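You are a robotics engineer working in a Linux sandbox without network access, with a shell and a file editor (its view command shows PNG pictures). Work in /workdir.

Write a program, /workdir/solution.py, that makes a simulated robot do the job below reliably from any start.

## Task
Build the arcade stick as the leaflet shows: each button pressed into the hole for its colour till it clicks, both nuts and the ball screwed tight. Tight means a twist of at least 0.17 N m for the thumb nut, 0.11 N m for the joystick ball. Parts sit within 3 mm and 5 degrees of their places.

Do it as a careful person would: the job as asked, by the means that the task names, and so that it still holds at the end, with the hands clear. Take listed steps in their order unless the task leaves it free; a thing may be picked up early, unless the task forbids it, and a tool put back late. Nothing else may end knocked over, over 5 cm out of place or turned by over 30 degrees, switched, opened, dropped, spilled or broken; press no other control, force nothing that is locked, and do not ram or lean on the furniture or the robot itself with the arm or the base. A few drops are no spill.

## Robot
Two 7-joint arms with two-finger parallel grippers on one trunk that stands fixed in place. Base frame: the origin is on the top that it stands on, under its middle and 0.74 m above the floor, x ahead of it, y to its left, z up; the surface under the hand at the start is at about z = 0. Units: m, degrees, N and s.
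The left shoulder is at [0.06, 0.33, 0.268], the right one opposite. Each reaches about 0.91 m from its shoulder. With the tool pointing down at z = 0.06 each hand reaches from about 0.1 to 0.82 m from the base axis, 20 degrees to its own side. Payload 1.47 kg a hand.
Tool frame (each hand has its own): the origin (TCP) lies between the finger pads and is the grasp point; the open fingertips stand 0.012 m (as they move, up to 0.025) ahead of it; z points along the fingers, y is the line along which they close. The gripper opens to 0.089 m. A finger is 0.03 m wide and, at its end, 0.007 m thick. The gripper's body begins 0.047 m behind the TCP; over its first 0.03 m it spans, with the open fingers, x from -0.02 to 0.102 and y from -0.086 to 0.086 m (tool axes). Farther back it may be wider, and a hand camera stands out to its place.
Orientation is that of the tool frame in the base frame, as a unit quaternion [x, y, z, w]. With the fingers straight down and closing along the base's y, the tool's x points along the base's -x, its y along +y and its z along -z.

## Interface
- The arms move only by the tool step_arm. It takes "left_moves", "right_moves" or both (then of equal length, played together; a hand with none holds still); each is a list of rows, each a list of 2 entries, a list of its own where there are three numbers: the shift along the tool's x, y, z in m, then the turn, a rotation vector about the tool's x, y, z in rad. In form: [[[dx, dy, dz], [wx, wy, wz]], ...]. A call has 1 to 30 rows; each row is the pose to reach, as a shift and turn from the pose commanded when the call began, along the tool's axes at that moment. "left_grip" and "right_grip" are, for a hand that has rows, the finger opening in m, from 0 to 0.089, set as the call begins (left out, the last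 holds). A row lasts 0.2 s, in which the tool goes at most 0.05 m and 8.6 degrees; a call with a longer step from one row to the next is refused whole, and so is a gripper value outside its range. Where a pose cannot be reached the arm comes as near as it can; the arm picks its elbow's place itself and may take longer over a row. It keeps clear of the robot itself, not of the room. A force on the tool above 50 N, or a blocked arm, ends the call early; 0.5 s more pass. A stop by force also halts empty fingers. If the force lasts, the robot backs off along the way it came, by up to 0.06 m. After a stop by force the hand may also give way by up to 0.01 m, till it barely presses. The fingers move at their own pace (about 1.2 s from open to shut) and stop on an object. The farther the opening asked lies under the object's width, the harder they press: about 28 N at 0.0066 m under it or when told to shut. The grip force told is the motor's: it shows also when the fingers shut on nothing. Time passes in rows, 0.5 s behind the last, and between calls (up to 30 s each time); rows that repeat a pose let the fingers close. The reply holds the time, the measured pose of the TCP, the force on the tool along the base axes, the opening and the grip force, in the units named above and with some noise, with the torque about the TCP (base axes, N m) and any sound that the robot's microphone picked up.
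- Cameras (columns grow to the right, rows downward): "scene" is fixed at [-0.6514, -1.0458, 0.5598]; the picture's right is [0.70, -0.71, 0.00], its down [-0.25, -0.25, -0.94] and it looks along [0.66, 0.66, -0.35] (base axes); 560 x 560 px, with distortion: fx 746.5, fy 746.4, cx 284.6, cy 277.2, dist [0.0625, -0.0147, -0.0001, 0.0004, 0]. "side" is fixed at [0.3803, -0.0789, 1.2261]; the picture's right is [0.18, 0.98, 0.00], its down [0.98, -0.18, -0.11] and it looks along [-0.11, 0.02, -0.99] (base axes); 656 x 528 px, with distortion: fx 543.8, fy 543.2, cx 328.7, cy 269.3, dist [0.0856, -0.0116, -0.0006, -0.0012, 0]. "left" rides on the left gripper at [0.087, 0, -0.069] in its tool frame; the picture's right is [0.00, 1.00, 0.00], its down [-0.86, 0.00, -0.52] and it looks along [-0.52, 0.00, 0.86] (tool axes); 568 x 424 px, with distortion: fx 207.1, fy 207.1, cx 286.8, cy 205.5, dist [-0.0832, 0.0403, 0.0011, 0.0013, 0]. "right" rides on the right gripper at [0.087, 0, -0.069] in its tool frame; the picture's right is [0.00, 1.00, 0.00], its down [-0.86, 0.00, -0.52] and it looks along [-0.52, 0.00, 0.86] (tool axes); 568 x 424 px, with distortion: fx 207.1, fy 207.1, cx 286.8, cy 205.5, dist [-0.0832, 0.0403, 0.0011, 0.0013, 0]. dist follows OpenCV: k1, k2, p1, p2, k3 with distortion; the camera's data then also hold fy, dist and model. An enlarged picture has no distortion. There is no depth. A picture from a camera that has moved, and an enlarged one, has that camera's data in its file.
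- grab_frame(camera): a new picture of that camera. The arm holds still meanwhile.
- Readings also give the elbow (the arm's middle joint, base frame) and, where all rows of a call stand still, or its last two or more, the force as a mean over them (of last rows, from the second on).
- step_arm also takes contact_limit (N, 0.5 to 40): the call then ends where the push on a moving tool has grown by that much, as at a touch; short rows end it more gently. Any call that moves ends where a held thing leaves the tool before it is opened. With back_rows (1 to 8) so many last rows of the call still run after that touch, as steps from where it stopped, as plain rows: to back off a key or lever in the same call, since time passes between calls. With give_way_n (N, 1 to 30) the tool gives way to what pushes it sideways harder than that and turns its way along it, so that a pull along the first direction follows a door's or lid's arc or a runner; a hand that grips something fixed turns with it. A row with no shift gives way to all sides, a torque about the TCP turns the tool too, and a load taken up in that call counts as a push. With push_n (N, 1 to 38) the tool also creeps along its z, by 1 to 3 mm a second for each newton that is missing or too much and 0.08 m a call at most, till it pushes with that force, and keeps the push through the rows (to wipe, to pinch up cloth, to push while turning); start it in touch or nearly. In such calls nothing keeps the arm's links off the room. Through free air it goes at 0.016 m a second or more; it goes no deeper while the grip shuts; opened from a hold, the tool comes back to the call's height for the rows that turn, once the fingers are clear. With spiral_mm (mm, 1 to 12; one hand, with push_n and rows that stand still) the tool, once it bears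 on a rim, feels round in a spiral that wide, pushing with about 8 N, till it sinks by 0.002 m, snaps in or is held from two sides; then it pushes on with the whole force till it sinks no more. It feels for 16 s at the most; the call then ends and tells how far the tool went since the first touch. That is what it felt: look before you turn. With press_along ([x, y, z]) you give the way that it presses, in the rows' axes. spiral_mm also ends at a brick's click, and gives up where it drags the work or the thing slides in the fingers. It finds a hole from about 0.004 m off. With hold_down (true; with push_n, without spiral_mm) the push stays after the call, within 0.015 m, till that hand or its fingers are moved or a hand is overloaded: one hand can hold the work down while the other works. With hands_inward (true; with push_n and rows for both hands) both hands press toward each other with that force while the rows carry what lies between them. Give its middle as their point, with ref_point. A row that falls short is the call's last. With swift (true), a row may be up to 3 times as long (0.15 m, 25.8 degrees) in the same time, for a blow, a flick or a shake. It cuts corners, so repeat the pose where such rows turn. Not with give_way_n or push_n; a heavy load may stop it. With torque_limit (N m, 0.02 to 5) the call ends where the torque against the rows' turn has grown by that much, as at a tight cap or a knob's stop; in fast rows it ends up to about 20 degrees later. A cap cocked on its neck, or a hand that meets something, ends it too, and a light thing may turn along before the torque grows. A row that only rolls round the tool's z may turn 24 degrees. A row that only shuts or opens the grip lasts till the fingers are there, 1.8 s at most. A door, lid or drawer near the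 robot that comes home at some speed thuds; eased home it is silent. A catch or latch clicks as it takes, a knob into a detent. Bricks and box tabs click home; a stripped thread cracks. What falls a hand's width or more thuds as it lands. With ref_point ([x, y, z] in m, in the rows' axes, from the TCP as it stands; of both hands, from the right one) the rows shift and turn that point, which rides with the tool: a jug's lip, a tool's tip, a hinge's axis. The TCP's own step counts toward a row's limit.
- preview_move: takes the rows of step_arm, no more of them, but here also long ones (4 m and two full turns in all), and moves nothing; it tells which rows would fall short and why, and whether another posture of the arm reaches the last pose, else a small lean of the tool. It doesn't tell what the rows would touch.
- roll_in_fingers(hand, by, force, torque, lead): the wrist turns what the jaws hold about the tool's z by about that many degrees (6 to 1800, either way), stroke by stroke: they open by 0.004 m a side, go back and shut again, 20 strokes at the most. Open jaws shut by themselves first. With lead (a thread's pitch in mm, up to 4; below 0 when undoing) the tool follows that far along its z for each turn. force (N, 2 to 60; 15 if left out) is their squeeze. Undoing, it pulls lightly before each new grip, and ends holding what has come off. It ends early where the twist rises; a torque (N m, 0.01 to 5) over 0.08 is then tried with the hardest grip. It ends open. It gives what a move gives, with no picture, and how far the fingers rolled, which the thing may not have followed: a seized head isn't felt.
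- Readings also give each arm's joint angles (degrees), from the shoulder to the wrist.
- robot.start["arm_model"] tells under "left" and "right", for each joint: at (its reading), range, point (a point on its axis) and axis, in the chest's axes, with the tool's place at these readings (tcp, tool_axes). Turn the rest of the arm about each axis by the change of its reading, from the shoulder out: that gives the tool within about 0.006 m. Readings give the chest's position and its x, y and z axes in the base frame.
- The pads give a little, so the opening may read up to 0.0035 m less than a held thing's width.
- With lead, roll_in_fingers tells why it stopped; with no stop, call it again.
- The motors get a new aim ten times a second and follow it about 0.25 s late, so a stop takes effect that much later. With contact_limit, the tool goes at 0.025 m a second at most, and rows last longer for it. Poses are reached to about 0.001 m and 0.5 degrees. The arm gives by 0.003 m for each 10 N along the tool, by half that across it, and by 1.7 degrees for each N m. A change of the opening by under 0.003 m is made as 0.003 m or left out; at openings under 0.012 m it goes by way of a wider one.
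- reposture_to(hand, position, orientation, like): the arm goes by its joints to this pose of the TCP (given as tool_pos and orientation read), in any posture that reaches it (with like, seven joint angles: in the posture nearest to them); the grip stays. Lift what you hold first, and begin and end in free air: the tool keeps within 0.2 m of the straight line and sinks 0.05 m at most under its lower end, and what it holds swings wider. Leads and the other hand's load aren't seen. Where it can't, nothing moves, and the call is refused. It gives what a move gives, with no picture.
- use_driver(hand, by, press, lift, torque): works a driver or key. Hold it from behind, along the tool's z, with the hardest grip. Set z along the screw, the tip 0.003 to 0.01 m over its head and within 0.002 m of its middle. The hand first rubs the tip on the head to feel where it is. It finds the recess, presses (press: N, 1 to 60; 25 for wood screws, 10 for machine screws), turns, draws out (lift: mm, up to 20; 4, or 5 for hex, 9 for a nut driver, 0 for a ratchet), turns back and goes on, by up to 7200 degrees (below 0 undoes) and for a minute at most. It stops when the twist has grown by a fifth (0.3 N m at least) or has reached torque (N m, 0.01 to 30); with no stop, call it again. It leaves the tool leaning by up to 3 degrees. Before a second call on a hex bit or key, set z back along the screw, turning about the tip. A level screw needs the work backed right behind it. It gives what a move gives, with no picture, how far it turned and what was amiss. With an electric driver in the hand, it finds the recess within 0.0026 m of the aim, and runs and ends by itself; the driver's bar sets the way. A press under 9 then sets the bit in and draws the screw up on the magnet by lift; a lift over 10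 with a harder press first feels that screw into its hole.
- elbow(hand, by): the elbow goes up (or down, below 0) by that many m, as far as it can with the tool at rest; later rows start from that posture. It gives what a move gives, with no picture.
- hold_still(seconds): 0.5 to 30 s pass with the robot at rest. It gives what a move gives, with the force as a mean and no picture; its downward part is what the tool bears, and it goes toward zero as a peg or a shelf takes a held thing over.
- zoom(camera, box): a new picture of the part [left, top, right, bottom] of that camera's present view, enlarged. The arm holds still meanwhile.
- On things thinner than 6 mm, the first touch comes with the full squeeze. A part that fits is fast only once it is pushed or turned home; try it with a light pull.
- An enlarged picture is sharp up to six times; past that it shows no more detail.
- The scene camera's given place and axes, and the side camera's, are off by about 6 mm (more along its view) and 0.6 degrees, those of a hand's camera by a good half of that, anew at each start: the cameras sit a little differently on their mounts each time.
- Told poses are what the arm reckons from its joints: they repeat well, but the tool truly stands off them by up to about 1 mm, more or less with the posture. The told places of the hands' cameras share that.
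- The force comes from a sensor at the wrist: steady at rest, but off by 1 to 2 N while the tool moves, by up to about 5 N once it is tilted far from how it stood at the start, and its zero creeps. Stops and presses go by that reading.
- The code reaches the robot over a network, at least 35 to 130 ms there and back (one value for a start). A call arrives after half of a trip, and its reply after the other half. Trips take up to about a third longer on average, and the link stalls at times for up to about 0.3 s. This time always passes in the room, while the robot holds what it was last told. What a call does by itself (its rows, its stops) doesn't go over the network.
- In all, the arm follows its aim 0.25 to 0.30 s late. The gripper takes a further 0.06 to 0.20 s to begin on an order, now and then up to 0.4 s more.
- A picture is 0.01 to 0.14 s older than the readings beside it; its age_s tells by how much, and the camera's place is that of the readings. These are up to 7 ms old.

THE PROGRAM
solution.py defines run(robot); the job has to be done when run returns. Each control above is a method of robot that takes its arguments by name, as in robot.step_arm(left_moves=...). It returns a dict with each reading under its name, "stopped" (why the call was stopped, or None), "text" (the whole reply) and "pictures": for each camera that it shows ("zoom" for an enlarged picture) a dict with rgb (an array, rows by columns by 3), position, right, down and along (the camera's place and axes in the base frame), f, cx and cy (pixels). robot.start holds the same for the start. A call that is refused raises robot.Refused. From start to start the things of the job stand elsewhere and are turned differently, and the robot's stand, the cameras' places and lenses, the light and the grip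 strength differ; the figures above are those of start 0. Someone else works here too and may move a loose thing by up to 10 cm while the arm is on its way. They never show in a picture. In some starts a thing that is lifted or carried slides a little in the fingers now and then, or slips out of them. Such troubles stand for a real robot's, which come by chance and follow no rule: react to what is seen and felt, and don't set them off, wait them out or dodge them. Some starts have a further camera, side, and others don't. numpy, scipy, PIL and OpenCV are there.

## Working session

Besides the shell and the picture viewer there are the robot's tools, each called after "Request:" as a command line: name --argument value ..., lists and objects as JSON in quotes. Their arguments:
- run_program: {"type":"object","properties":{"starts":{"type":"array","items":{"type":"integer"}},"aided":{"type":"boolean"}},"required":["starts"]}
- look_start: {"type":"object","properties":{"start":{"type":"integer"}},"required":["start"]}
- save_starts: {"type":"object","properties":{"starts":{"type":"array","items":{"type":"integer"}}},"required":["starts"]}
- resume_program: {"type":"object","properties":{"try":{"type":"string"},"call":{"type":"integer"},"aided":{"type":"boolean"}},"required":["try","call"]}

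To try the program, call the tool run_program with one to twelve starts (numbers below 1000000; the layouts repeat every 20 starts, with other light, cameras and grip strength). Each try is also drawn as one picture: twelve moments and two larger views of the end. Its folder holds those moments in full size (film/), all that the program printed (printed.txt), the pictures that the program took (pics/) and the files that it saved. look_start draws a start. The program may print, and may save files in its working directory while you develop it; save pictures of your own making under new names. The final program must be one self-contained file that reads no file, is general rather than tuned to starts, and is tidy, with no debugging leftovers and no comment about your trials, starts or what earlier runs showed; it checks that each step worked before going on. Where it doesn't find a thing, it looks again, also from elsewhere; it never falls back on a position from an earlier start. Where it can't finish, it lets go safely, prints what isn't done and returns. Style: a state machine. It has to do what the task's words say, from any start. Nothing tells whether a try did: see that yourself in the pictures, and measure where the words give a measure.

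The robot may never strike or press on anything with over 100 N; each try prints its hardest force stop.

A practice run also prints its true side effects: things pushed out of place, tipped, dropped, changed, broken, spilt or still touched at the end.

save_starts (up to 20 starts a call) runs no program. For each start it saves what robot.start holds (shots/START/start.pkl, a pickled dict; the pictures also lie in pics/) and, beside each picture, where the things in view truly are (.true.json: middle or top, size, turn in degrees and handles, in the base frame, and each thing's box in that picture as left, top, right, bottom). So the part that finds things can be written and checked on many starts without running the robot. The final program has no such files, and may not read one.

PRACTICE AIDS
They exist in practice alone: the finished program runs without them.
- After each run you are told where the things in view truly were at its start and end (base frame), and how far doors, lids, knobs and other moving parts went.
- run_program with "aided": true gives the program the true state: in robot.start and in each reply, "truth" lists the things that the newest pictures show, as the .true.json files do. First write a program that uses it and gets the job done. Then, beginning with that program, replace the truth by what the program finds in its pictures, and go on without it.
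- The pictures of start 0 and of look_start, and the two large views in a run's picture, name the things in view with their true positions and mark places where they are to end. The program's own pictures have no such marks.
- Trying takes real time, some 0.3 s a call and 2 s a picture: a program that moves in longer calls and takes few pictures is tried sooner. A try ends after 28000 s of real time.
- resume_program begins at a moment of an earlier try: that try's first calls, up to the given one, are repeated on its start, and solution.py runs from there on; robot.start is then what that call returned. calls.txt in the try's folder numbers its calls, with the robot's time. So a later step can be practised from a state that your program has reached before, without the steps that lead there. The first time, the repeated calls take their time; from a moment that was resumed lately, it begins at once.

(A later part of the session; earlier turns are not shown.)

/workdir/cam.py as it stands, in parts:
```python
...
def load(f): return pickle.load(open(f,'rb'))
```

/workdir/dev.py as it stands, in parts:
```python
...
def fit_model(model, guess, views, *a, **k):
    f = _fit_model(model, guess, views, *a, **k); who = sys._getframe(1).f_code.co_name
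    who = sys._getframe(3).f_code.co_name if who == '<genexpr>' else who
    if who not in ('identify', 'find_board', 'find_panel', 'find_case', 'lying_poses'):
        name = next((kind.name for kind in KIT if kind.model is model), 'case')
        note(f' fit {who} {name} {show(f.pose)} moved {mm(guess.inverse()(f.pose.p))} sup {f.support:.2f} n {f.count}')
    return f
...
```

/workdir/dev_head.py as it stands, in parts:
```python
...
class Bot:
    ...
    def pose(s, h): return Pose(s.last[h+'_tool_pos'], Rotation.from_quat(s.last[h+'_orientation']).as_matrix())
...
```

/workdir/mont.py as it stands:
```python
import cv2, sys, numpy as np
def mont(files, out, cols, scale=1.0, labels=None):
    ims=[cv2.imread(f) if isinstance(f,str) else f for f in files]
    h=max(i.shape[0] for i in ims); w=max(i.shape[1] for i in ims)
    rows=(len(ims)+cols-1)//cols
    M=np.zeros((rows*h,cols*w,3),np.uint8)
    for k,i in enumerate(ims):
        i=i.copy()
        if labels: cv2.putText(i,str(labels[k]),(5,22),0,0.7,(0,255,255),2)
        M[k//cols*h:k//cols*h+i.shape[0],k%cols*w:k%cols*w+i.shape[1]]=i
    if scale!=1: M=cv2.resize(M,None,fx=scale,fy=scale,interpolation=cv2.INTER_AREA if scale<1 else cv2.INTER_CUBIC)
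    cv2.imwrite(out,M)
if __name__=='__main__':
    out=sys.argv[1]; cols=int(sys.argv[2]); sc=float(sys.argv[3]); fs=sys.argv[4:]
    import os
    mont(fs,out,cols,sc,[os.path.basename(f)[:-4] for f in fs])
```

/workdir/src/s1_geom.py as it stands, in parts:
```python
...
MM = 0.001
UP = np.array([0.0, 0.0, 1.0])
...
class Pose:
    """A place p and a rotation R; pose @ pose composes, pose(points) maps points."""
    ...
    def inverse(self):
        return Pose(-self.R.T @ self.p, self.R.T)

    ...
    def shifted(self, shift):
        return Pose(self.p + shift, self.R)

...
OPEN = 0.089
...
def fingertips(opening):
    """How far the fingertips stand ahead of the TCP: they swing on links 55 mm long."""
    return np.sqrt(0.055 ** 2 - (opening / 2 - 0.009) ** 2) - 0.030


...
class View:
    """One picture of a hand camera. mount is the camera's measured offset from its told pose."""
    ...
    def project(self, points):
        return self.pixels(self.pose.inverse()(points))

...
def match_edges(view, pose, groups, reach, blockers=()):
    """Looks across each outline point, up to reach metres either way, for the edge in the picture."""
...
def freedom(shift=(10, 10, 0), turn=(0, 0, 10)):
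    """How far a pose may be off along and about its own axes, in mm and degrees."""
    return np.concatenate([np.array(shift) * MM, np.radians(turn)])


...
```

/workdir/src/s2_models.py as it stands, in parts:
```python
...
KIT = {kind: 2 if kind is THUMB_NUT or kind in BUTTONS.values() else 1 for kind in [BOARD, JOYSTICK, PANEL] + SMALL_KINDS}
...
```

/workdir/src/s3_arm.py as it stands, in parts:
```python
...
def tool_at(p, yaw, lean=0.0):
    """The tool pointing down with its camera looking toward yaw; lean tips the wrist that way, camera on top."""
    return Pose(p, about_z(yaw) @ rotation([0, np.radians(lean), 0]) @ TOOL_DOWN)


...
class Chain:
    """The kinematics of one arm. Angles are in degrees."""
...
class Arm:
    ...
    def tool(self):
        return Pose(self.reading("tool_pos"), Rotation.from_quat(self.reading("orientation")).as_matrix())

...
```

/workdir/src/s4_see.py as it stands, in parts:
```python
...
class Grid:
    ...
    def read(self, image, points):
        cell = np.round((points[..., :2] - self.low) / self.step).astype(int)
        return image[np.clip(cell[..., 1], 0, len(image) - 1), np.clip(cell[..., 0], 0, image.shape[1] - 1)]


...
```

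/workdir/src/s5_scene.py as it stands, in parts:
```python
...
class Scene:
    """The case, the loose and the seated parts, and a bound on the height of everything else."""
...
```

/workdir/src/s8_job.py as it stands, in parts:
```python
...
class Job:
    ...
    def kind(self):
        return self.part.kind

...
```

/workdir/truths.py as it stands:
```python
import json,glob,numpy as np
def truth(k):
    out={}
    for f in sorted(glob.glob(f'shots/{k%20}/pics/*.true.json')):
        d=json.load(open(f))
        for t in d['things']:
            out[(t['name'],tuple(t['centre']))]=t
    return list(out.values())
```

```bash
cd /workdir && cat > lg.sh <<'EOF'
#!/bin/bash
# lg.sh run from to : log between call numbers, without picture lines
awk -v a=$2 -v b=$3 '/^#[0-9]+/{n=substr($1,2)+0} n>=a && n<=b' runs/$1/log.txt | grep -v -E "^#[0-9]+ prev [lr]$" | awk '/^#[0-9]+ (grab|zoom) [lr]$/{printf "%s%s ", $1, substr($2,1,1); next} {print}' | cut -c1-${4:-200}
EOF
chmod +x lg.sh; ./lg.sh 024_start40 100 205
```

```text
#100 103s step l  p 298.5,-88.5,90.1 q 39,15,22,125,-9,42,-24 F 0,0,-0 w 16.1/28 
#101g #102z >>  fit measure_grip board [299.7 -89.2  60.9] yaw -90.0 tilt 0.5 moved [0.  0.1 0.2] sup 0.79 n 72
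>>  fit measure_case case [299.5 -50.1   0.3] yaw -89.7 tilt 0.0 moved [ 0.9 -0.2  0.3] sup 0.96 n 162
#103 104s step l  p 297.9,-89.2,56.3 q 39,19,21,125,-11,37,-22 F 0,0,-0 w 16.1/28 
#104g #105z >>  fit measure_grip board [299.  -90.   27.1] yaw -90.1 tilt 0.3 moved [-0.   0.2 -0. ] sup 0.88 n 75
>>  fit measure_case case [299.6 -50.2   0.3] yaw -89.6 tilt 0.0 moved [0.2 0.  0.3] sup 0.94 n 110
#106 105s step l  p 298.2,-89.5,54.0 q 39,19,21,125,-11,37,-21 F 0,-0,-0 w 16.1/28 
== INSERT after #106 
#107 107s step l lim=5 p 298.5,-89.1,40.3 q 40,21,20,125,-13,35,-20 F 0,0,0 w 16.1/28 stopped in row 2 (left hand): TOUCH
== CHECK after #107 foot [-0.4 -0.1 -0.2]
#108 108s step l grip=0.028 p 298.5,-89.1,40.2 q 40,21,20,125,-13,35,-20 F 0,0,-0 w 28.1/0 
#109 110s step l  p 298.3,-89.8,120.5 q 37,11,24,123,-6,47,-25 F 0,0,-0 w 28.1/0 
#110g #111z >>  fit measure_case case [299.4 -50.1   0.4] yaw -89.7 tilt 0.0 moved [-0.1 -0.2  0.4] sup 0.89 n 218
>>  fit check board [299.3 -89.8  11.1] yaw -89.6 tilt 0.2 moved [-0.3 -0.3 -0.4] sup 0.93 n 105
== CHOOSE after #111 
== APPROACH after #111 joystick right cost 0.4 seats True swing 0.0 from [479.4 -35.1  -0.5] yaw 166.3 tilt 0.0 to [291.   34.8   8.4] yaw -89.7 tilt 0.0
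#112 112s step l  p 268.0,-35.2,200.0 q 36,-8,24,130,4,58,-33 F 0,0,-0 w 28.1/0 
#113 114s repo l  p 433.4,400.8,330.5 q -10,-19,-0,119,-0,80,0 F -0,0,-0 w 28.1/0 
#114 116s step r grip=0.075 p 220.5,-674.6,330.1 q -66,-19,1,120,0,79,-0 F 0,-0,0 w 74.8/0 
#115 119s repo r  p 403.3,-88.6,199.6 q 33,-8,2,130,0,57,49 F -0,-0,0 w 74.8/0 
#117 121s step r  p 479.4,-35.2,131.7 q 33,14,2,116,-1,50,50 F -0,-0,0 w 74.8/0 
== LOCATE after #117 
#118z >>  fit locate joystick [476.4 -34.4  -0.6] yaw 166.4 tilt 0.0 moved [ 3.1  0.1 -0.1] sup 0.91 n 98
#119 124s step r lim=8 p 476.5,-34.4,75.8 q 33,20,2,118,-2,42,50 F -0,-0,0 w 74.8/0 
#120z >>  fit locate joystick [476.6 -34.5  -0.1] yaw 166.4 tilt 0.0 moved [-0.1  0.   0.5] sup 0.96 n 206
== PICK after #120 
#121 126s step r lim=6 p 476.9,-34.5,41.7 q 33,24,2,119,-2,37,50 F -0,-0,0 w 74.8/0 
#122 128s step r grip=0.0 p 477.0,-34.5,41.8 q 33,24,2,119,-2,37,50 F -0,-0,1 w 54.0/28 
#123 130s step r  p 476.7,-34.6,72.4 q 33,20,3,119,-2,41,50 F -0,-0,-1 w 54.0/28 
#124z >>  fit measure_grip joystick [476.9 -34.7  30.7] yaw 166.3 tilt 0.3 moved [-0.   0.2  0.3] sup 0.84 n 76
== CARRY after #124 
#126 134s step r  p 290.7,34.5,100.5 q 35,4,22,136,-2,40,-31 F 0,-0,-1 w 54.0/28 
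== ALIGN after #126 
#127 135s step r  p 290.8,34.5,100.5 q 35,4,22,136,-2,40,-31 F 0,-0,-1 w 54.0/28 
#128g #129z >>  fit measure_grip joystick [292.2  34.8  59.3] yaw -89.8 tilt 0.3 moved [-0.   1.1  0.5] sup 0.80 n 73
>>  fit measure_case case [300.1 -49.6   0.4] yaw -90.0 tilt 0.0 moved [-0.5  0.7  0.4] sup 0.88 n 161
#130 136s step r  p 290.7,34.5,63.6 q 36,10,22,137,-6,34,-28 F -0,-0,-1 w 54.0/28 
#131g #132z >>  fit measure_grip joystick [291.9  35.2  22.7] yaw -90.2 tilt 0.2 moved [-0.3  0.   0.3] sup 0.81 n 74
>>  fit measure_case case [300.1 -49.5   0.4] yaw -90.0 tilt 0.0 moved [-0.1  0.   0.4] sup 0.89 n 109
#133 137s step r  p 290.9,34.8,60.9 q 36,10,22,137,-6,34,-28 F -0,-0,-1 w 54.0/28 
== INSERT after #133 
#134 139s step r lim=5 p 291.2,34.8,49.5 q 36,12,21,137,-7,32,-27 F -1,-1,1 w 54.0/28 stopped in row 2 (right hand): TOUCH
== CHECK after #134 foot [0.1 0.4 0.2]
#135 140s step r grip=0.066 p 291.2,34.8,49.5 q 36,12,21,137,-7,32,-27 F -0,-0,0 w 66.5/0 
#136 142s step r  p 290.9,34.8,130.5 q 34,1,23,134,0,45,-32 F -0,-0,0 w 66.5/0 
#137g #138z >>  fit measure_case case [299.8 -49.7  -0.1] yaw -90.0 tilt 0.0 moved [ 0.3 -0.3 -0.1] sup 0.83 n 130
>>  fit check joystick [292.3  35.7   8.6] yaw -90.2 tilt 0.0 moved [-0.5  0.5  0.6] sup 0.89 n 96
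== CHOOSE after #138 
== APPROACH after #138 panel right cost 3.2 seats True swing 0 from [269.1 294.6  27.8] yaw -108.3 tilt 0.0 to [299.8 -49.7  49.9] yaw -90.0 tilt 0.0
#139 144s step r grip=0.0365 p 290.8,34.7,130.0 q 34,1,23,134,0,45,-32 F -0,-0,0 w 36.4/0 
#140 146s step r  p 285.0,25.1,200.1 q 34,-8,22,130,4,57,-36 F -0,0,0 w 36.4/0 
#141 149s repo r  p 298.1,-58.1,199.8 q 25,-2,1,130,38,82,-137 F -1,0,-0 w 36.4/0 
#143 151s step r  p 297.4,-57.6,137.8 q 25,4,2,134,40,73,-143 F -1,0,-0 w 36.4/0 
#144g >>  fit measure_case case [300.3 -49.4   0.1] yaw -89.9 tilt 0.0 moved [-0.3  0.6  0.1] sup 0.89 n 107
#145 153s step r  p 298.2,-57.6,200.1 q 24,-2,1,130,38,82,-137 F -1,0,-0 w 36.4/0 
#146 154s repo r  p 191.8,68.7,199.9 q 52,-13,1,145,60,53,-114 F -1,1,-0 w 36.4/0 
#148 157s step r  p 265.4,287.8,105.7 q 58,35,5,98,61,45,-111 F -1,1,-0 w 36.4/0 
== LOCATE after #148 
#149g >>  fit locate panel [270.8 296.   28.9] yaw -108.3 tilt 0.0 moved [-1.9  1.2  1.1] sup 0.93 n 171
>>  fit locate panel [270.9 296.2  28.6] yaw 71.7 tilt 0.0 moved [ 2.1 -1.1  0.8] sup 0.23 n 59
#150 160s step r lim=8 p 267.6,289.4,71.3 q 57,40,6,97,62,43,-114 F -1,1,-0 w 36.4/0 
#151g >>  fit locate panel [271.  296.3  28.6] yaw -108.3 tilt 0.0 moved [-0.2  0.  -0.2] sup 0.92 n 329
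== PICK after #151 
#152 162s step r lim=6 p 266.6,289.6,45.9 q 57,42,7,96,64,41,-117 F -1,1,-0 w 36.4/0 
#153 163s step r grip=0.0 p 266.1,289.9,48.0 q 56,42,7,96,63,42,-117 F -2,-0,3 w 18.4/28 
#154 165s step r  p 267.6,289.1,76.1 q 57,39,6,97,61,43,-114 F -1,1,-2 w 18.4/28 
#155g >>  fit measure_grip panel [273.  295.7  56.5] yaw -110.4 tilt 0.5 moved [-0.1  1.4 -1.8] sup 0.91 n 147
== CARRY after #155 
#157 170s step r  p 308.9,-4.5,124.7 q 36,11,-3,128,44,70,-140 F -1,1,-2 w 18.0/28 
#158 172s step r  p 297.3,-57.4,127.3 q 32,6,-6,133,40,74,-145 F -1,0,-2 w 18.0/28 
== ALIGN after #158 
#159 172s step r  p 297.4,-57.3,127.2 q 32,6,-6,133,40,73,-145 F -1,0,-2 w 18.0/28 
#160g >>  fit measure_grip panel [300.1 -49.1 108. ] yaw -90.2 tilt 0.2 moved [-0.1  0.1  0.3] sup 0.90 n 144
#161 174s step r  p 297.8,-58.2,84.8 q 36,12,-9,134,42,69,-150 F -1,0,-2 w 18.0/27 
#162g >>  fit measure_grip panel [300.8 -50.1  65.4] yaw -90.1 tilt 0.2 moved [ 0.1  0.2 -0.2] sup 0.87 n 139
#163 175s step r  p 297.5,-58.0,83.8 q 36,12,-9,134,43,69,-150 F -1,1,-2 w 18.0/28 
== INSERT after #163 
#164 177s step r lim=5 p 297.8,-57.9,69.9 q 36,14,-8,134,44,68,-152 F -1,-0,-0 w 18.0/28 stopped in row 2 (right hand): TOUCH
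== CHECK after #164 foot [0.3 0.5 0.4]
#165 178s step r grip=0.0335 p 297.8,-57.9,69.9 q 36,14,-8,134,44,68,-152 F -1,0,-0 w 33.1/0 
#166 180s step r  p 297.1,-58.0,150.0 q 35,3,-8,132,39,76,-143 F -1,0,-0 w 33.1/0 
#167g >>  fit check panel [301.  -50.2  50.2] yaw -90.0 tilt 0.0 moved [0.7 0.6 0.1] sup 0.93 n 167
== CHOOSE after #167 
== APPROACH after #167 thumb nut right cost 1.0 seats True swing 0.0 from [ 299.7 -307.5   -1.8] yaw -165.0 tilt 0.0 to [362.1  72.7  50.1] yaw -44.9 tilt 0.0
#168 182s step r grip=0.045 p 297.2,-57.9,149.8 q 35,4,-8,132,39,76,-143 F -1,0,-0 w 45.1/0 
#169 183s step r  p 297.6,-58.1,199.7 q 34,-2,-8,130,37,82,-138 F -1,0,-0 w 45.1/0 
#170 187s repo r  p 319.0,-305.6,200.2 q 5,-43,0,157,0,65,-10 F -0,0,0 w 45.1/0 
#172 189s step r  p 299.7,-307.3,117.4 q 5,-40,0,170,0,50,-10 F -0,-0,0 w 45.1/0 
== LOCATE after #172 
#173z >>  fit locate thumb nut [ 299.8 -307.    -1. ] yaw -165.0 tilt 0.0 moved [-0.2 -0.4  0.8] sup 1.00 n 66
#174 192s step r lim=8 p 299.4,-307.1,63.6 q 5,-28,0,174,0,34,-10 F -0,-0,0 w 45.1/0 
#175z >>  fit locate thumb nut [ 300.1 -307.    -0.3] yaw -165.0 tilt 0.0 moved [-0.3  0.   0.7] sup 1.00 n 132
== PICK after #175 
#176 194s step r lim=6 p 299.5,-307.1,29.1 q 6,-17,-0,175,0,22,-10 F -0,-0,0 w 45.1/0 
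#177 196s step r grip=0.0 p 299.6,-307.1,29.2 q 6,-17,-0,175,0,22,-10 F -0,-0,0 w 24.4/28 
#178 197s step r  p 299.8,-306.9,59.6 q 6,-27,0,174,0,32,-10 F -0,0,-0 w 24.4/28 
#179z >>  fit measure_grip thumb nut [ 300.2 -306.9   30.1] yaw -164.9 tilt 0.3 moved [-0.3  0.1 -0.1] sup 0.95 n 58
>>  fit measure_grip thumb nut [ 299.4 -307.1   29.4] yaw -164.9 tilt 0.6 moved [ 0.5  0.1 -0.7] sup 0.98 n 60
== CARRY after #179 
#181 202s step r  p 389.4,-40.8,108.4 q 31,4,10,133,-1,42,-63 F 0,-0,-0 w 24.4/28 
#182 204s step r  p 362.0,73.1,120.1 q 37,15,17,118,-6,48,-78 F -0,-0,-0 w 24.4/28 
== ALIGN after #182 
#183 205s step r  p 362.0,72.9,120.1 q 37,15,17,118,-6,48,-78 F 0,-0,0 w 24.4/28 
#184g #185z >>  fit measure_grip thumb nut [363.2  73.5  91.2] yaw -45.0 tilt 0.2 moved [0.6 1.2 0.6] sup 0.95 n 58
>>  fit measure_grip thumb nut [363.6  73.2  90.8] yaw -45.0 tilt 0.7 moved [1.2 1.2 0.2] sup 0.98 n 60
>>  fit measure_case panel [300.6 -49.9  50.6] yaw -90.2 tilt 0.0 moved [0.4 0.2 0.6] sup 0.83 n 273
#186 207s step r  p 362.0,71.3,93.3 q 37,17,17,120,-7,44,-77 F 0,-0,-0 w 24.4/28 
#187g #188z >>  fit measure_grip thumb nut [363.1  72.4  64.5] yaw -45.0 tilt 0.2 moved [-0.4  0.2  0.1] sup 0.95 n 58
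>>  fit measure_grip thumb nut [363.5  72.   64. ] yaw -45.0 tilt 0.8 moved [ 0.2  0.2 -0.4] sup 0.98 n 60
>>  fit measure_case panel [300.5 -49.4  50.6] yaw -90.3 tilt 0.0 moved [-0.5 -0.1  0.6] sup 0.85 n 203
#189 208s step r  p 361.8,71.4,91.2 q 37,18,17,120,-7,44,-76 F -0,-0,-0 w 24.4/28 
== INSERT after #189 
#190 209s step r lim=5 p 361.5,71.7,84.9 q 37,18,17,120,-8,43,-76 F -0,-0,1 w 24.4/28 stopped in row 1 (right hand): TOUCH
== THREAD after #190 foot [-0.7  0.   5.4]
#191 214s step r push_n=4 p 361.2,72.2,84.4 q 57,18,-4,120,2,43,77 F -6,-4,4 w 24.0/28 
#192 215s step r  p 361.2,72.2,84.4 q 57,18,-4,120,2,43,77 F -5,-4,2 w 24.0/28 
#193 216s step r lim=4 p 362.2,71.3,84.4 q 57,18,-4,120,2,43,77 F 1,-2,-1 w 24.0/28 stopped in row 2 (right hand): TOUCH
#194 217s step r lim=4 p 361.2,72.1,84.3 q 57,18,-4,120,2,43,77 F -2,-0,-0 w 24.0/28 stopped in row 2 (right hand): TOUCH
== TIGHTEN after #194 foot [-0.6 -3.2  4.9]
#195 218s step r grip=0.0345 p 362.0,71.6,84.4 q 57,18,-4,120,2,43,76 F 0,-0,0 w 34.0/0 
#196 223s step r  p 362.6,69.8,85.2 q 34,18,20,120,-9,43,-68 F 0,0,0 w 34.0/0 
#197 224s step r  p 362.2,68.9,85.2 q 33,18,21,121,-10,42,-75 F 0,-0,0 w 34.0/0 
#198z >>  fit turn_back thumb nut [362.6  72.2  55.9] yaw -45.3 tilt 0.0 moved [-0.5  2.6  0.3] sup 1.00 n 66
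#199 225s step r lim=6 p 363.2,71.5,85.4 q 33,18,21,120,-10,43,-74 F -0,-0,0 w 34.0/0 
#200 291s roll r by=1800 torque=0.25 lead=1 p 362.1,71.7,80.4 q 87,22,-36,119,19,45,175 F -0,-0,0 w 37.6/0 fingers rolled: 1170.0 strokes: 7
#201 292s step r grip=0.0345 p 362.1,71.7,80.4 q 87,22,-36,119,19,45,175 F -0,-0,0 w 34.8/0 
#202 294s step r  p 361.6,72.5,80.8 q 120,59,-81,115,65,71,175 F 0,-0,0 w 34.8/0 right hand out of reach, approached as far as the arm can: row 6 (row 6: the arm would meet the robot's body; short by 
!! TROUBLE tighten the right hand was stopped short: out of reach
== RECOVER after #202 foot [-1.4 -0.9  0.8]
#203 296s step r grip=0.045 p 361.7,72.4,80.8 q 120,59,-81,115,65,71,175 F 0,-0,0 w 44.9/0 
#204 296s step r  p 361.8,71.9,125.0 q 122,62,-89,113,64,79,175 F -0,-0,0 w 44.9/0 right hand out of reach, approached as far as the arm can: row 2 (row 2: the arm would meet the robot's body; short b
#205 298s step r grip=0.089 p 362.0,72.1,125.5 q 122,61,-89,113,64,79,175 F -0,-0,0 w 88.8/0 
```

```bash
cd /workdir && grep -n -E "TROUBLE|APPROACH" runs/024_start42/log.txt | cut -c1-220; ./lg.sh 024_start42 140 185
```

```text
113:== APPROACH after #85 board left cost 1.1 seats True swing 0.0 from [482.4 474.   11.2] yaw -164.8 tilt 0.7 to [300.1 209.1  11. ] yaw -90.5 tilt 0.0
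157:== APPROACH after #111 joystick left cost 1.9 seats True swing 0.0 from [517.8 357.   -1.2] yaw 24.4 tilt 0.0 to [292.9 334.    8.1] yaw -90.6 tilt 0.0
203:== APPROACH after #140 panel left cost 3.6 seats True swing 0 from [220.9 599.4  28.4] yaw -81.1 tilt 0.0 to [299.4 248.9  49.9] yaw -90.6 tilt 0.0
225:!! TROUBLE pick the fingers did not close on the panel as meant
241:== APPROACH after #163 panel left cost 3.6 seats True swing 0 from [221.2 598.3  28.4] yaw -81.1 tilt 0.0 to [299.9 249.7  50.1] yaw -90.3 tilt 0.0
285:== APPROACH after #191 thumb nut left cost 1.3 seats True swing 0.0 from [ 381.8 -141.4   -1.1] yaw -165.0 tilt 0.0 to [362.6 371.3  50.2] yaw -90.4 tilt 0.0
339:!! TROUBLE tighten the left hand was stopped short: out of reach
346:== APPROACH after #230 thumb nut left cost 2.6 seats True swing 0.0 from [528.2 192.5  -2.3] yaw 30.0 tilt 0.0 to [362.7 370.8  50.3] yaw -90.6 tilt 0.0
389:!! TROUBLE insert the thumb nut stands 14.5 mm over its seat
410:!! TROUBLE insert the thumb nut stands 13.4 mm over its seat
431:!! TROUBLE insert the thumb nut stands 13.5 mm over its seat
447:== APPROACH after #287 thumb nut left cost 3.1 seats True swing 0.0 from [488.8 279.3  -0.3] yaw 104.6 tilt 0.3 to [361.7 371.4  50.3] yaw -120.5 tilt 0.0
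469:!! TROUBLE carry the left hand was stopped short: stopped in row 5 (left hand): the held thing left the tool; the commanded pose is now the measured one
479:== APPROACH after #307 thumb nut left cost 3.3 seats True swing 0.0 from [480.1 254.8  -4.2] yaw -105.0 tilt 0.0 to [361.7 371.4  50.3] yaw -120.5 tilt 0.0
519:!! TROUBLE insert the thumb nut stands 10.1 mm over its seat
540:!! TROUBLE insert the thumb nut stands 11.4 mm over its seat
561:!! TROUBLE insert the thumb nut stands 10.9 mm over its seat
576:== APPROACH after #360 thumb nut left cost 4.0 seats True swing 0.0 from [489.9 279.6  -3.1] yaw 104.8 tilt 0.2 to [360.8 371.1  50. ] yaw -60.4 tilt 0.0
599:!! TROUBLE carry the left arm did not get to its place: stopped (left hand): the held thing left the tool; the commanded pose is now the measured one
608:== APPROACH after #380 thumb nut left cost 3.8 seats True swing 0.0 from [408.1 345.9  -4. ] yaw 180.0 tilt 0.0 to [360.8 371.1  50. ] yaw -60.4 tilt 0.0
647:!! TROUBLE insert the thumb nut stands 10.1 mm over its seat
668:!! TROUBLE insert the thumb nut stands 10.9 mm over its seat
#140z >>  fit measure_case case [299.4 248.9  -0.1] yaw -90.6 tilt 0.0 moved [ 0.2 -0.4 -0.1] sup 0.78 n 119
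>>  fit check joystick [293.1 334.3   8.8] yaw -90.8 tilt 0.0 moved [-0.4  0.8  0.9] sup 0.79 n 85
== CHOOSE after #140 
== APPROACH after #140 panel left cost 3.6 seats True swing 0 from [220.9 599.4  28.4] yaw -81.1 tilt 0.0 to [299.4 248.9  49.9] yaw -90.6 tilt 0.0
#141 167s step l grip=0.031 p 291.7,332.9,130.8 q -3,-45,3,170,2,54,87 F -0,-1,-0 w 30.4/0 
#142 169s step l  p 291.7,333.0,200.3 q -4,-50,2,161,2,69,87 F -0,-0,-0 w 30.4/0 
#143 171s repo l  p 307.5,249.3,199.9 q 43,-15,2,143,-29,88,145 F 0,-0,-0 w 30.4/0 
#145 173s step l  p 283.9,257.0,137.8 q 43,-12,4,151,-29,79,152 F 0,-1,-0 w 30.4/0 
#146g >>  fit measure_case case [299.9 249.7   0.1] yaw -90.3 tilt 0.0 moved [-0.9  0.4  0.1] sup 0.95 n 105
#147 175s step l  p 284.5,257.6,200.0 q 43,-20,5,146,-28,89,146 F 0,-1,-0 w 30.4/0 
#148 178s repo l  p 204.5,605.1,199.8 q -44,-52,0,174,-56,44,92 F 0,-0,-0 w 30.4/0 
#150 180s step l  p 205.0,605.4,106.0 q -58,-29,8,174,-85,29,126 F 0,-0,-0 w 30.4/0 
== LOCATE after #150 
#151g >>  fit locate panel [220.7 599.1  29. ] yaw -81.0 tilt 0.0 moved [ 0.2 -0.2  0.6] sup 0.92 n 147
>>  fit locate panel [220.6 599.3  28.7] yaw 99.0 tilt 0.0 moved [0.  0.3 0.3] sup 0.24 n 55
#152 182s step l lim=8 p 205.3,604.9,71.7 q -59,-17,10,171,-100,31,143 F 0,-0,0 w 30.4/0 
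#153g >>  fit locate panel [221.  599.3  28.7] yaw -81.0 tilt 0.0 moved [-0.2  0.3 -0.2] sup 0.91 n 267
== PICK after #153 
#154 184s step l lim=6 p 205.3,604.9,46.4 q -58,-9,10,169,-108,34,154 F 0,-0,0 w 30.4/0 
#155 186s step l grip=0.0 p 205.2,605.2,48.4 q -58,-9,10,169,-107,34,153 F -2,-2,7 w 12.0/28 
!! TROUBLE pick the fingers did not close on the panel as meant
== RECOVER after #155 
#156 189s step l grip=0.031 p 205.4,605.1,48.4 q -58,-9,10,169,-107,34,153 F -0,-0,0 w 30.4/0 
#157 190s step l  p 204.9,605.0,160.3 q -50,-44,3,176,-64,36,102 F -0,-0,0 w 30.4/0 
#158 192s step l grip=0.089 p 205.2,605.1,160.3 q -50,-44,3,176,-64,36,102 F 0,-0,-0 w 88.8/0 
#159g == CHOOSE after #159 
== SEARCH after #159 
#160 195s step l  p 205.0,604.9,199.8 q -45,-52,1,174,-55,44,92 F -0,-0,-0 w 88.8/0 
#161 198s repo l  p 291.7,605.9,330.5 q -49,-41,-1,143,-1,57,1 F -0,-1,-0 w 88.8/0 
#162g #163z >>  fit notice panel [221.2 598.3  28.4] yaw -81.1 tilt 0.0 moved [1.1 0.2 0.6] sup 0.84 n 325
>>  fit notice panel [221.3 598.4  28.1] yaw 98.9 tilt 0.0 moved [-1.  -0.3  0.3] sup 0.30 n 116
>>  add panel [221.2 598.3  28.4] yaw -81.1 tilt 0.0
== CHOOSE after #163 
== APPROACH after #163 panel left cost 3.6 seats True swing 0 from [221.2 598.3  28.4] yaw -81.1 tilt 0.0 to [299.9 249.7  50.1] yaw -90.3 tilt 0.0
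#164 202s step l grip=0.031 p 291.5,605.9,330.2 q -49,-41,-1,143,-1,57,1 F 0,-1,-0 w 31.2/0 
#165 206s repo l  p 308.1,250.9,200.3 q 43,-15,2,143,-30,88,146 F 0,-0,-0 w 31.2/0 
#167 208s step l  p 285.1,258.4,137.6 q 43,-12,4,151,-29,79,152 F 0,-0,0 w 31.2/0 
#168g >>  fit measure_case case [299.7 249.8   0.2] yaw -90.4 tilt 0.0 moved [-0.1 -0.1  0.2] sup 0.86 n 104
#169 210s step l  p 285.2,257.9,200.5 q 43,-20,5,146,-28,89,146 F 0,-0,-0 w 31.2/0 
#170 212s repo l  p 205.0,604.6,199.6 q -44,-52,1,174,-56,44,92 F -0,-0,0 w 31.2/0 
#172 214s step l  p 205.8,604.1,106.0 q -58,-29,9,174,-85,29,126 F -0,-0,0 w 31.2/0 
== LOCATE after #172 
#173g >>  fit locate panel [221.6 599.3  28.7] yaw -81.0 tilt 0.0 moved [-0.9  0.5  0.3] sup 0.94 n 151
>>  fit locate panel [221.5 599.2  28.6] yaw 98.9 tilt 0.0 moved [ 0.8 -0.5  0.2] sup 0.25 n 58
#174 217s step l lim=8 p 205.9,604.5,71.3 q -58,-17,10,171,-100,31,144 F 0,-0,0 w 31.2/0 
#175g >>  fit locate panel [221.8 599.5  28.7] yaw -81.1 tilt 0.0 moved [-0.1  0.3 -0. ] sup 0.92 n 273
== PICK after #175 
#176 219s step l lim=6 p 206.3,605.1,46.3 q -58,-8,11,169,-108,34,154 F 0,-1,0 w 31.2/0 
#177 221s step l grip=0.0 p 206.2,605.4,48.0 q -58,-9,11,169,-107,34,153 F -2,-2,7 w 12.5/28 
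#178 222s step l  p 206.3,604.5,76.5 q -58,-19,10,171,-98,31,141 F -0,-0,-2 w 9.6/27 
#179g >>  fit measure_grip panel [223.3 599.   55. ] yaw -81.0 tilt 0.2 moved [ 0.1  1.  -3.8] sup 0.96 n 115
== CARRY after #179 
#181 227s step l  p 314.3,343.0,127.8 q -13,-22,42,158,-28,64,135 F 0,-0,-2 w 9.6/28 
#182 230s step l  p 283.9,257.6,129.4 q -5,-18,52,152,-20,72,142 F 0,-0,-2 w 9.6/28 
== ALIGN after #182 
#183 231s step l  p 283.9,257.7,129.5 q -5,-18,52,152,-20,72,142 F 0,-1,-2 w 9.6/28 
#184g >>  fit measure_grip panel [300.  249.7 108.1] yaw -90.3 tilt 3.3 moved [-0.1  0.1  0.1] sup 0.93 n 111
#185 232s step l  p 283.5,256.0,87.2 q -10,-3,58,152,-32,71,159 F 0,-1,-2 w 9.6/28 
```

```bash
cd /workdir && ./lg.sh 024_start42 203 232 | grep -v "fit measure"; echo ...; ./lg.sh 024_start42 296 322 | grep -v "fit measure_case"; echo ...;  ./lg.sh 024_start42 370 396 | grep -v "fit measure_case"
```

```text
== CARRY after #203 
#205 261s step l  p 460.7,129.1,90.6 q 37,8,-10,132,2,40,74 F -0,-1,-0 w 23.2/27 
#206 265s step l  p 361.9,372.4,120.6 q 15,-25,-24,158,-14,46,92 F -1,-1,-0 w 23.2/28 
== ALIGN after #206 
#207 266s step l  p 362.1,372.4,120.6 q 15,-25,-24,158,-14,46,92 F -1,-1,-1 w 23.2/28 
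#210 268s step l  p 362.0,373.5,94.1 q 15,-20,-26,160,-14,39,91 F -1,-1,-0 w 23.2/28 
#213 270s step l  p 361.5,373.4,92.9 q 15,-20,-26,160,-14,39,91 F -1,-1,-0 w 23.2/28 
== INSERT after #213 
#214 271s step l lim=5 p 361.7,373.0,86.0 q 16,-19,-26,161,-13,37,91 F -1,-1,0 w 23.2/27 stopped in row 1 (left hand): TOUCH
== THREAD after #214 foot [-0.   0.1  5.5]
#215 276s step l push_n=4 p 362.0,371.0,85.3 q 39,-24,-50,159,-30,41,-56 F -6,4,1 w 23.2/28 
#216 276s step l  p 362.0,371.0,85.3 q 39,-24,-50,159,-30,41,-56 F -6,4,1 w 23.2/28 
#217 278s step l lim=4 p 363.0,370.6,85.5 q 39,-24,-50,159,-30,41,-56 F 1,-2,-2 w 23.2/28 stopped in row 2 (left hand): TOUCH
#218 279s step l lim=4 p 361.2,371.4,84.9 q 38,-24,-50,159,-30,41,-56 F -6,2,1 w 23.2/27 stopped in row 2 (left hand): TOUCH
== TIGHTEN after #218 foot [-2.3 -3.7  4.4]
#219 281s step l grip=0.0345 p 361.2,371.4,84.9 q 38,-24,-50,159,-30,41,-56 F -1,-1,-0 w 34.4/0 
#220 285s step l  p 360.2,372.3,84.2 q 10,-18,-20,161,-10,36,88 F -1,-1,-0 w 34.4/0 
#221 286s step l  p 360.1,372.2,84.1 q 10,-18,-20,161,-10,36,88 F -1,-1,-0 w 34.4/0 
#222z >>  fit turn_back thumb nut [362.  371.5  55.3] yaw -90.6 tilt 0.0 moved [1.7 2.9 0.6] sup 1.00 n 66
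#223 288s step l lim=6 p 362.8,370.3,85.2 q 10,-18,-19,161,-10,36,89 F -1,-0,-0 w 34.4/0 
#224 354s roll l by=1800 torque=0.25 lead=1 p 361.5,373.0,81.1 q 42,-26,-55,160,-32,40,-176 F -1,-1,0 w 38.1/0 fingers rolled: 1180.0 strokes: 7
#225 355s step l grip=0.0345 p 361.5,373.0,81.0 q 42,-26,-55,160,-32,40,-176 F -1,-1,0 w 34.7/0 
#226 357s step l  p 361.1,372.8,80.8 q 77,-108,-75,153,-85,112,-175 F -1,-1,0 w 34.7/0 left hand out of reach, approached as far as the arm can: row 6 (row 6: joint 7 at its end (1 is at the shoulder)
!! TROUBLE tighten the left hand was stopped short: out of reach
== RECOVER after #226 foot [-1.9 -1.6  1.1]
#227 359s step l grip=0.045 p 361.0,373.1,81.0 q 77,-108,-75,153,-85,112,-175 F -1,-0,0 w 44.8/0 
#228 360s step l  p 361.2,372.6,160.3 q 81,-95,-62,148,-68,109,-174 F -1,-1,0 w 44.8/0 
#229 362s step l grip=0.089 p 361.4,372.6,160.6 q 81,-95,-62,148,-68,109,-174 F -0,-1,0 w 88.8/0 
#230g == CHOOSE after #230 
== APPROACH after #230 thumb nut left cost 2.6 seats True swing 0.0 from [528.2 192.5  -2.3] yaw 30.0 tilt 0.0 to [362.7 370.8  50.3] yaw -90.6 tilt 0.0
#231 365s step l grip=0.045 p 361.4,372.7,160.6 q 81,-95,-62,148,-68,109,-174 F -0,-0,0 w 44.5/0 
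#232 367s step l  p 361.3,372.4,199.9 q 83,-91,-56,143,-62,111,-173 F -0,-1,0 w 44.5/0 
...
#296 492s step l lim=6 p 488.7,279.3,29.7 q 4,14,3,137,-1,29,-68 F -0,-1,0 w 45.1/0 
#297 494s step l grip=0.0 p 488.7,279.3,29.6 q 4,14,3,137,-1,29,-68 F -0,-1,0 w 23.2/28 
#298 495s step l  p 488.7,279.2,60.3 q 3,10,3,137,-0,34,-68 F -0,-0,-0 w 23.2/28 
#299z >>  fit measure_grip thumb nut [488.8 278.8  30.4] yaw 104.6 tilt 0.3 moved [-0.3 -0.1 -0.5] sup 0.92 n 54
>>  fit measure_grip thumb nut [488.6 279.7  29.6] yaw 104.6 tilt 0.5 moved [ 0.7 -0.1 -1.3] sup 0.92 n 54
== CARRY after #299 
#301 497s step l  p 462.9,305.2,76.6 q 3,2,0,142,1,35,-42 F -1,-0,0 w 0.0/19 stopped in row 5 (left hand): the held thing left the tool
!! TROUBLE carry the left hand was stopped short: stopped in row 5 (left hand): the held thing left the tool; the commanded pose is now the measured one
== RECOVER after #301 foot [  5.8 121.4  -3.6]
#302 498s step l grip=0.045 p 462.6,305.5,76.5 q 3,3,0,142,0,35,-42 F -0,-0,0 w 44.8/0 
#303 500s step l  p 462.7,305.7,160.5 q 3,-8,0,137,0,50,-42 F -0,-1,0 w 44.8/0 
#304 502s step l grip=0.089 p 462.7,305.7,160.4 q 3,-8,0,137,0,50,-42 F -0,-1,0 w 88.8/0 
#305g #306z >>  add thumb nut [480.1 254.8  -4.2] yaw 0.0 tilt 0.0
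#307z == CHOOSE after #307 
== APPROACH after #307 thumb nut left cost 3.3 seats True swing 0.0 from [480.1 254.8  -4.2] yaw -105.0 tilt 0.0 to [361.7 371.4  50.3] yaw -120.5 tilt 0.0
#308 506s step l grip=0.045 p 462.7,305.7,160.4 q 3,-8,0,137,0,50,-42 F -0,-0,0 w 44.8/0 
#309 508s step l  p 463.0,305.0,200.0 q 3,-11,0,134,0,57,-42 F -0,-0,0 w 44.8/0 
#310 512s repo l  p 473.8,256.2,200.2 q 7,-8,3,130,0,58,85 F -1,-1,0 w 44.8/0 
#312 514s step l  p 479.9,254.4,115.4 q 7,2,3,136,-0,43,85 F -0,-0,0 w 44.8/0 
== LOCATE after #312 
#313z >>  fit locate thumb nut [482.  253.8  -4.6] yaw -105.0 tilt 0.0 moved [ 0.4  2.1 -0.3] sup 0.85 n 56
#314 517s step l lim=8 p 482.2,253.9,59.8 q 7,9,3,137,-1,34,86 F -0,-0,0 w 44.8/0 
#315z >>  fit locate thumb nut [481.9 253.7  -5. ] yaw -105.0 tilt 0.0 moved [ 0.1 -0.1 -0.4] sup 0.83 n 110
== PICK after #315 
#316 520s step l lim=6 p 482.2,253.9,24.8 q 8,15,3,138,-2,28,87 F -0,-0,0 w 44.8/0 
#317 521s step l grip=0.0 p 482.4,253.9,25.6 q 8,14,3,138,-2,28,86 F -1,-0,3 w 23.2/28 
#318 523s step l  p 482.0,254.0,54.4 q 8,10,3,137,-1,33,86 F -0,-0,-0 w 23.2/28 
#319z >>  fit measure_grip thumb nut [483.1 254.4  24.5] yaw -105.1 tilt 0.2 moved [-0.5  0.9 -0.5] sup 0.78 n 46
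>>  fit measure_grip thumb nut [483.1 254.1  24.4] yaw -105.1 tilt 0.1 moved [-0.3  0.9 -0.6] sup 0.80 n 47
== CARRY after #319 
#321 527s step l  p 360.7,371.4,120.0 q 1,-23,-9,159,-5,44,55 F -0,-1,-0 w 23.2/28 
== ALIGN after #321 
#322 528s step l  p 360.8,371.3,120.0 q 1,-23,-9,159,-5,44,55 F -0,-1,-0 w 23.2/27 
...
#370 630s step l grip=0.0 p 490.2,279.7,26.0 q 7,15,-0,137,0,28,-68 F -0,-0,0 w 23.2/28 
#371 631s step l  p 490.0,279.8,55.5 q 7,10,-0,136,-0,33,-68 F -0,-0,-0 w 23.2/28 
#372z >>  fit measure_grip thumb nut [490.1 280.4  25.1] yaw 104.8 tilt 0.2 moved [ 0.5 -0.2 -1. ] sup 0.78 n 46
>>  fit measure_grip thumb nut [490.  280.7  24.9] yaw 104.8 tilt 0.4 moved [ 0.8 -0.3 -1.2] sup 0.78 n 46
== CARRY after #372 
#373 prev l left hand would fall short: row 25, 26, 27, 28 (row 25: joint 2, 7 at its end (1 is at the shoulder); short by 0.002 m and 19.0 degrees; another posture of the arm reaches the last pose)
#374 634s step l  p 477.7,281.5,200.4 q 7,-8,-0,130,-0,58,-68 F 0,-0,-0 w 23.2/28 
#375 637s repo l  p 401.9,347.8,205.6 q -4,-24,0,144,0,60,50 F -0,-0,0 w 0.0/23 heard: thud stopped (left hand): the held thing left the tool
!! TROUBLE carry the left arm did not get to its place: stopped (left hand): the held thing left the tool; the commanded pose is now the measured one
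== RECOVER after #375 foot [ 40.6  23.7 125.2]
#376 639s step l grip=0.045 p 402.1,347.1,205.5 q -4,-24,1,144,0,60,50 F -0,-0,0 w 44.8/0 
#377 640s step l  p 402.1,347.2,211.2 q -4,-24,1,143,0,61,50 F 0,-0,0 w 44.8/0 
#378 642s step l grip=0.089 p 402.1,347.2,211.1 q -4,-24,1,143,0,61,50 F -0,-0,0 w 88.8/0 
#379g #380z >>  add thumb nut [408.1 345.9  -4. ] yaw 0.0 tilt 0.0
== CHOOSE after #380 
== APPROACH after #380 thumb nut left cost 3.8 seats True swing 0.0 from [408.1 345.9  -4. ] yaw 180.0 tilt 0.0 to [360.8 371.1  50. ] yaw -60.4 tilt 0.0
#381 645s step l grip=0.045 p 402.1,347.2,211.1 q -4,-24,1,143,0,61,50 F 0,-0,-0 w 44.8/0 
#382 647s repo l  p 408.0,346.0,200.1 q -2,-22,-0,143,-0,59,-3 F -0,-0,-0 w 44.8/0 
#384 649s step l  p 408.0,345.9,115.6 q -2,-13,-1,151,-0,42,-3 F 0,-0,-0 w 44.8/0 
== LOCATE after #384 
#385z >>  fit locate thumb nut [407.1 346.5  -4.7] yaw 180.0 tilt 0.0 moved [ 0.9 -0.6 -0.7] sup 0.85 n 56
#386 652s step l lim=8 p 407.3,346.8,59.6 q -2,-4,-1,154,0,30,-3 F -0,-0,-0 w 44.8/0 
#387z >>  fit locate thumb nut [407.4 346.5  -4. ] yaw 180.0 tilt 0.0 moved [-0.3 -0.   0.7] sup 0.83 n 109
== PICK after #387 
#388 655s step l lim=6 p 407.4,346.9,25.7 q -2,3,-1,154,0,23,-3 F 0,-0,-0 w 44.8/0 
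#389 657s step l grip=0.0 p 407.3,346.9,25.7 q -2,3,-1,154,0,23,-3 F -0,-1,0 w 23.2/28 
#390 658s step l  p 407.4,347.0,55.2 q -2,-3,-1,154,0,29,-3 F -0,-0,-0 w 23.2/28 
#391z >>  fit measure_grip thumb nut [407.4 346.3  25.2] yaw 180.0 tilt 0.1 moved [-0.   0.7 -0.6] sup 0.78 n 46
>>  fit measure_grip thumb nut [406.8 346.3  24.7] yaw 180.0 tilt 0.6 moved [ 0.6  0.7 -1.1] sup 0.78 n 46
== CARRY after #391 
#393 663s step l  p 360.4,371.0,119.6 q -20,-24,13,159,8,44,106 F -0,-0,-0 w 23.2/28 
== ALIGN after #393 
#394 664s step l  p 360.5,371.0,119.7 q -20,-24,13,159,8,44,106 F -0,-0,-0 w 23.2/28 
#395g #396z >>  fit measure_grip thumb nut [361.9 370.7  89.9] yaw -60.7 tilt 0.1 moved [1.  0.3 0.2] sup 0.73 n 43
>>  fit measure_grip thumb nut [362.1 370.4  89.6] yaw -60.7 tilt 0.2 moved [ 1.3  0.3 -0.1] sup 0.73 n 43
```

```bash
cd /workdir && cat > off.py <<'EOF'
from scipy.optimize import least_squares
import json,glob,os,pickle,zlib,re,io
for f in sorted(glob.glob('src/s*.py')): exec(compile(open(f).read(),f,'exec'))
from mont import mont
from truths import truth
def bgr(rgb): return np.clip(rgb,0,255).astype(np.uint8)[...,::-1].copy()
def draw(view,pose,groups,reach=1e-3,blockers=(),s=2):
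    im=cv2.resize(bgr(view.rgb),None,fx=s,fy=s,interpolation=cv2.INTER_CUBIC)
    m=match_edges(view,pose,groups,reach,blockers)
    for p,q,f in zip(view.project(pose(m.points)),m.pixels,m.found):
        cv2.circle(im,tuple(np.int32(((p+.5)*s-.5)*16)),20,(0,255,255),-1,cv2.LINE_AA,4)
        if f: cv2.circle(im,tuple(np.int32(((q+.5)*s-.5)*16)),14,(255,0,255),-1,cv2.LINE_AA,4)
    return im
def dfit(view,kind,pose,reach=1e-3,blockers=(),s=1):
    model=kind.model if isinstance(kind,Kind) else kind
    return draw(view,pose,model(pose.inverse()(view.pose.p)),reach,blockers,s)
C20={k:Pose(*v) for k,v in pickle.load(open('my/cases20.pkl','rb')).items()}
_s=pickle.load(open('shots/5/start.pkl','rb')); _chest=Pose(_s['chest position'],np.array(_s['chest axes']).T)
ch={h:Chain(_s['arm_model'][h],_chest) for h in('left','right')}
_P={}
def rpic(run,n):
    if run not in _P: _P[run]=pickle.load(open(f'runs/{run}/pics.pkl','rb'))
    p=dict(_P[run][n]); f=glob.glob(f'runs/{run}/p{n:04d}.*')[0]; p['rgb']=cv2.imread(f)[...,::-1].copy(); return p
def cal(run):
    c,p=pickle.load(open(f'runs/{run}/cal.pkl','rb')); return {h:c[h][0] for h in c},{h:c[h][1] for h in c},Pose(*p)
def cview(run,n):
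    M,G,_=cal(run); p=rpic(run,n); return View(p,p['width'],M[p['hand']],G[p['hand']])
def mm(p): return np.round(np.asarray(p)*1e3,2)
def show(T): return f'{mm(T.p)} yaw {T.yaw:.2f} tilt {T.tilt:.2f}'
np.set_printoptions(suppress=True,linewidth=170)
def dims(make,p0,views,pose,free=(1,1,.3),reach=(3,2,1.2,.8),prior=3.):
    """fit shape parameters p (mm) and the place; make(p) -> model"""
    x=np.r_[p0,0,0,0].astype(float); n=len(p0); x0=x.copy()
    for r in reach:
        P=pose.shifted(x[n:]*MM); eyes=[P.inverse()(v.pose.p) for v in views]
        ms=[match_edges(v,P,make(x[:n])(e),r*MM) for v,e in zip(views,eyes)]
        def err(y):
            Q=pose.shifted(y[n:]*MM); out=[]
            for v,e,m in zip(views,eyes,ms):
                pts=np.concatenate([g.points for g in make(y[:n])(e)])
                if len(pts)<=m.index.max(): return np.full(N,1e3)
                out.append((np.sum((v.project(Q(pts[m.index]))-m.pixels)*m.normals,1)/m.scale*1e3)[m.found]/.1)
            return np.concatenate(out+[(y[:n]-x0[:n])/prior,y[n:]/np.array(free)/3])
        N=sum(m.found.sum() for m in ms)+len(x)
        x=least_squares(err,x,loss='soft_l1',diff_step=None).x
    return x[:n].round(2),pose.shifted(x[n:]*MM),np.median(np.abs(err(x)))*.1
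class Fake:
    class Refused(Exception): pass
def job_at(run,n):
    st=pickle.loads(zlib.decompress(open(sorted(glob.glob('runs/*_start'+run.split('_start')[1]+'/start.pkl'))[-1],'rb').read())); r=Fake(); r.start=st
    class L(pickle.Unpickler):
        def persistent_load(s,i):
            return {'kind':lambda:next(k for k in KIT if k.name==i[1]),'g':lambda:globals()[i[1]],'robot':lambda:r,'none':lambda:None,'reply':lambda:st,'lens':lambda:View(st['pictures'][i[1]],OPEN),'grid':lambda:Scene([]).grid}[i[0]]()
    return L(io.BytesIO(zlib.decompress(open(f'runs/{run}/state{n:04d}.pkl','rb').read()))).load()
EOF
cat > t1.py <<'EOF'
exec(open('off.py').read())
run='024_start40'; last=None
for l in open(f'runs/{run}/log.txt'):
    m=re.match(r'#(\d+) \d+s \w+ (\w) .*?p (\S+) q (\S+)',l)
    if m: last=np.array(eval(m[3]))*MM; q=m[4]
    m=re.match(r'#(\d+) (zoom|grab)',l)
    if m and 170<int(m[1])<200:
        v=cview(run,int(m[1])); print(m[1],m[2],mm(v.tool.inverse()(last)),q)
ims=[cv2.imread(f'runs/{run}/p{n:04d}.jpg') for n in (179,185,188,198)]
for n in (179,185,188):
    v=cview(run,n); T=v.tool; g=T@tool_at(UP*(4.5*MM+fingertips(.0245)),0).inverse()
    f=fit_model(nut_model,g,[v],freedom((4,4,3),(0,0,0)),4*MM); print(n,mm(T.inverse()(f.pose.p)),f.support)
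mont(ims,'my/a.png',2,1)
EOF
python3 t1.py
```

```text
173 zoom [ 0.06  0.07 -0.56] 5,-40,0,170,0,50,-10
175 zoom [-0.09  0.2  -0.6 ] 5,-28,0,174,0,34,-10
179 zoom [ 0.07  0.65 -1.03] 6,-27,0,174,0,32,-10
184 grab [ 0.78 -0.57 -0.47] 37,15,17,118,-6,48,-78
185 zoom [ 0.78 -0.57 -0.46] 37,15,17,118,-6,48,-78
187 grab [ 0.3  -0.77 -0.35] 37,17,17,120,-7,44,-77
188 zoom [ 0.3  -0.78 -0.35] 37,17,17,120,-7,44,-77
198 zoom [ 0.6  -0.39 -0.21] 33,18,21,121,-10,42,-75
179 [ 0.36  0.77 28.49] 0.9508196721311475
185 [ 0.37  0.76 28.58] 0.9836065573770492
188 [ 0.35  0.77 28.57] 0.9508196721311475
```

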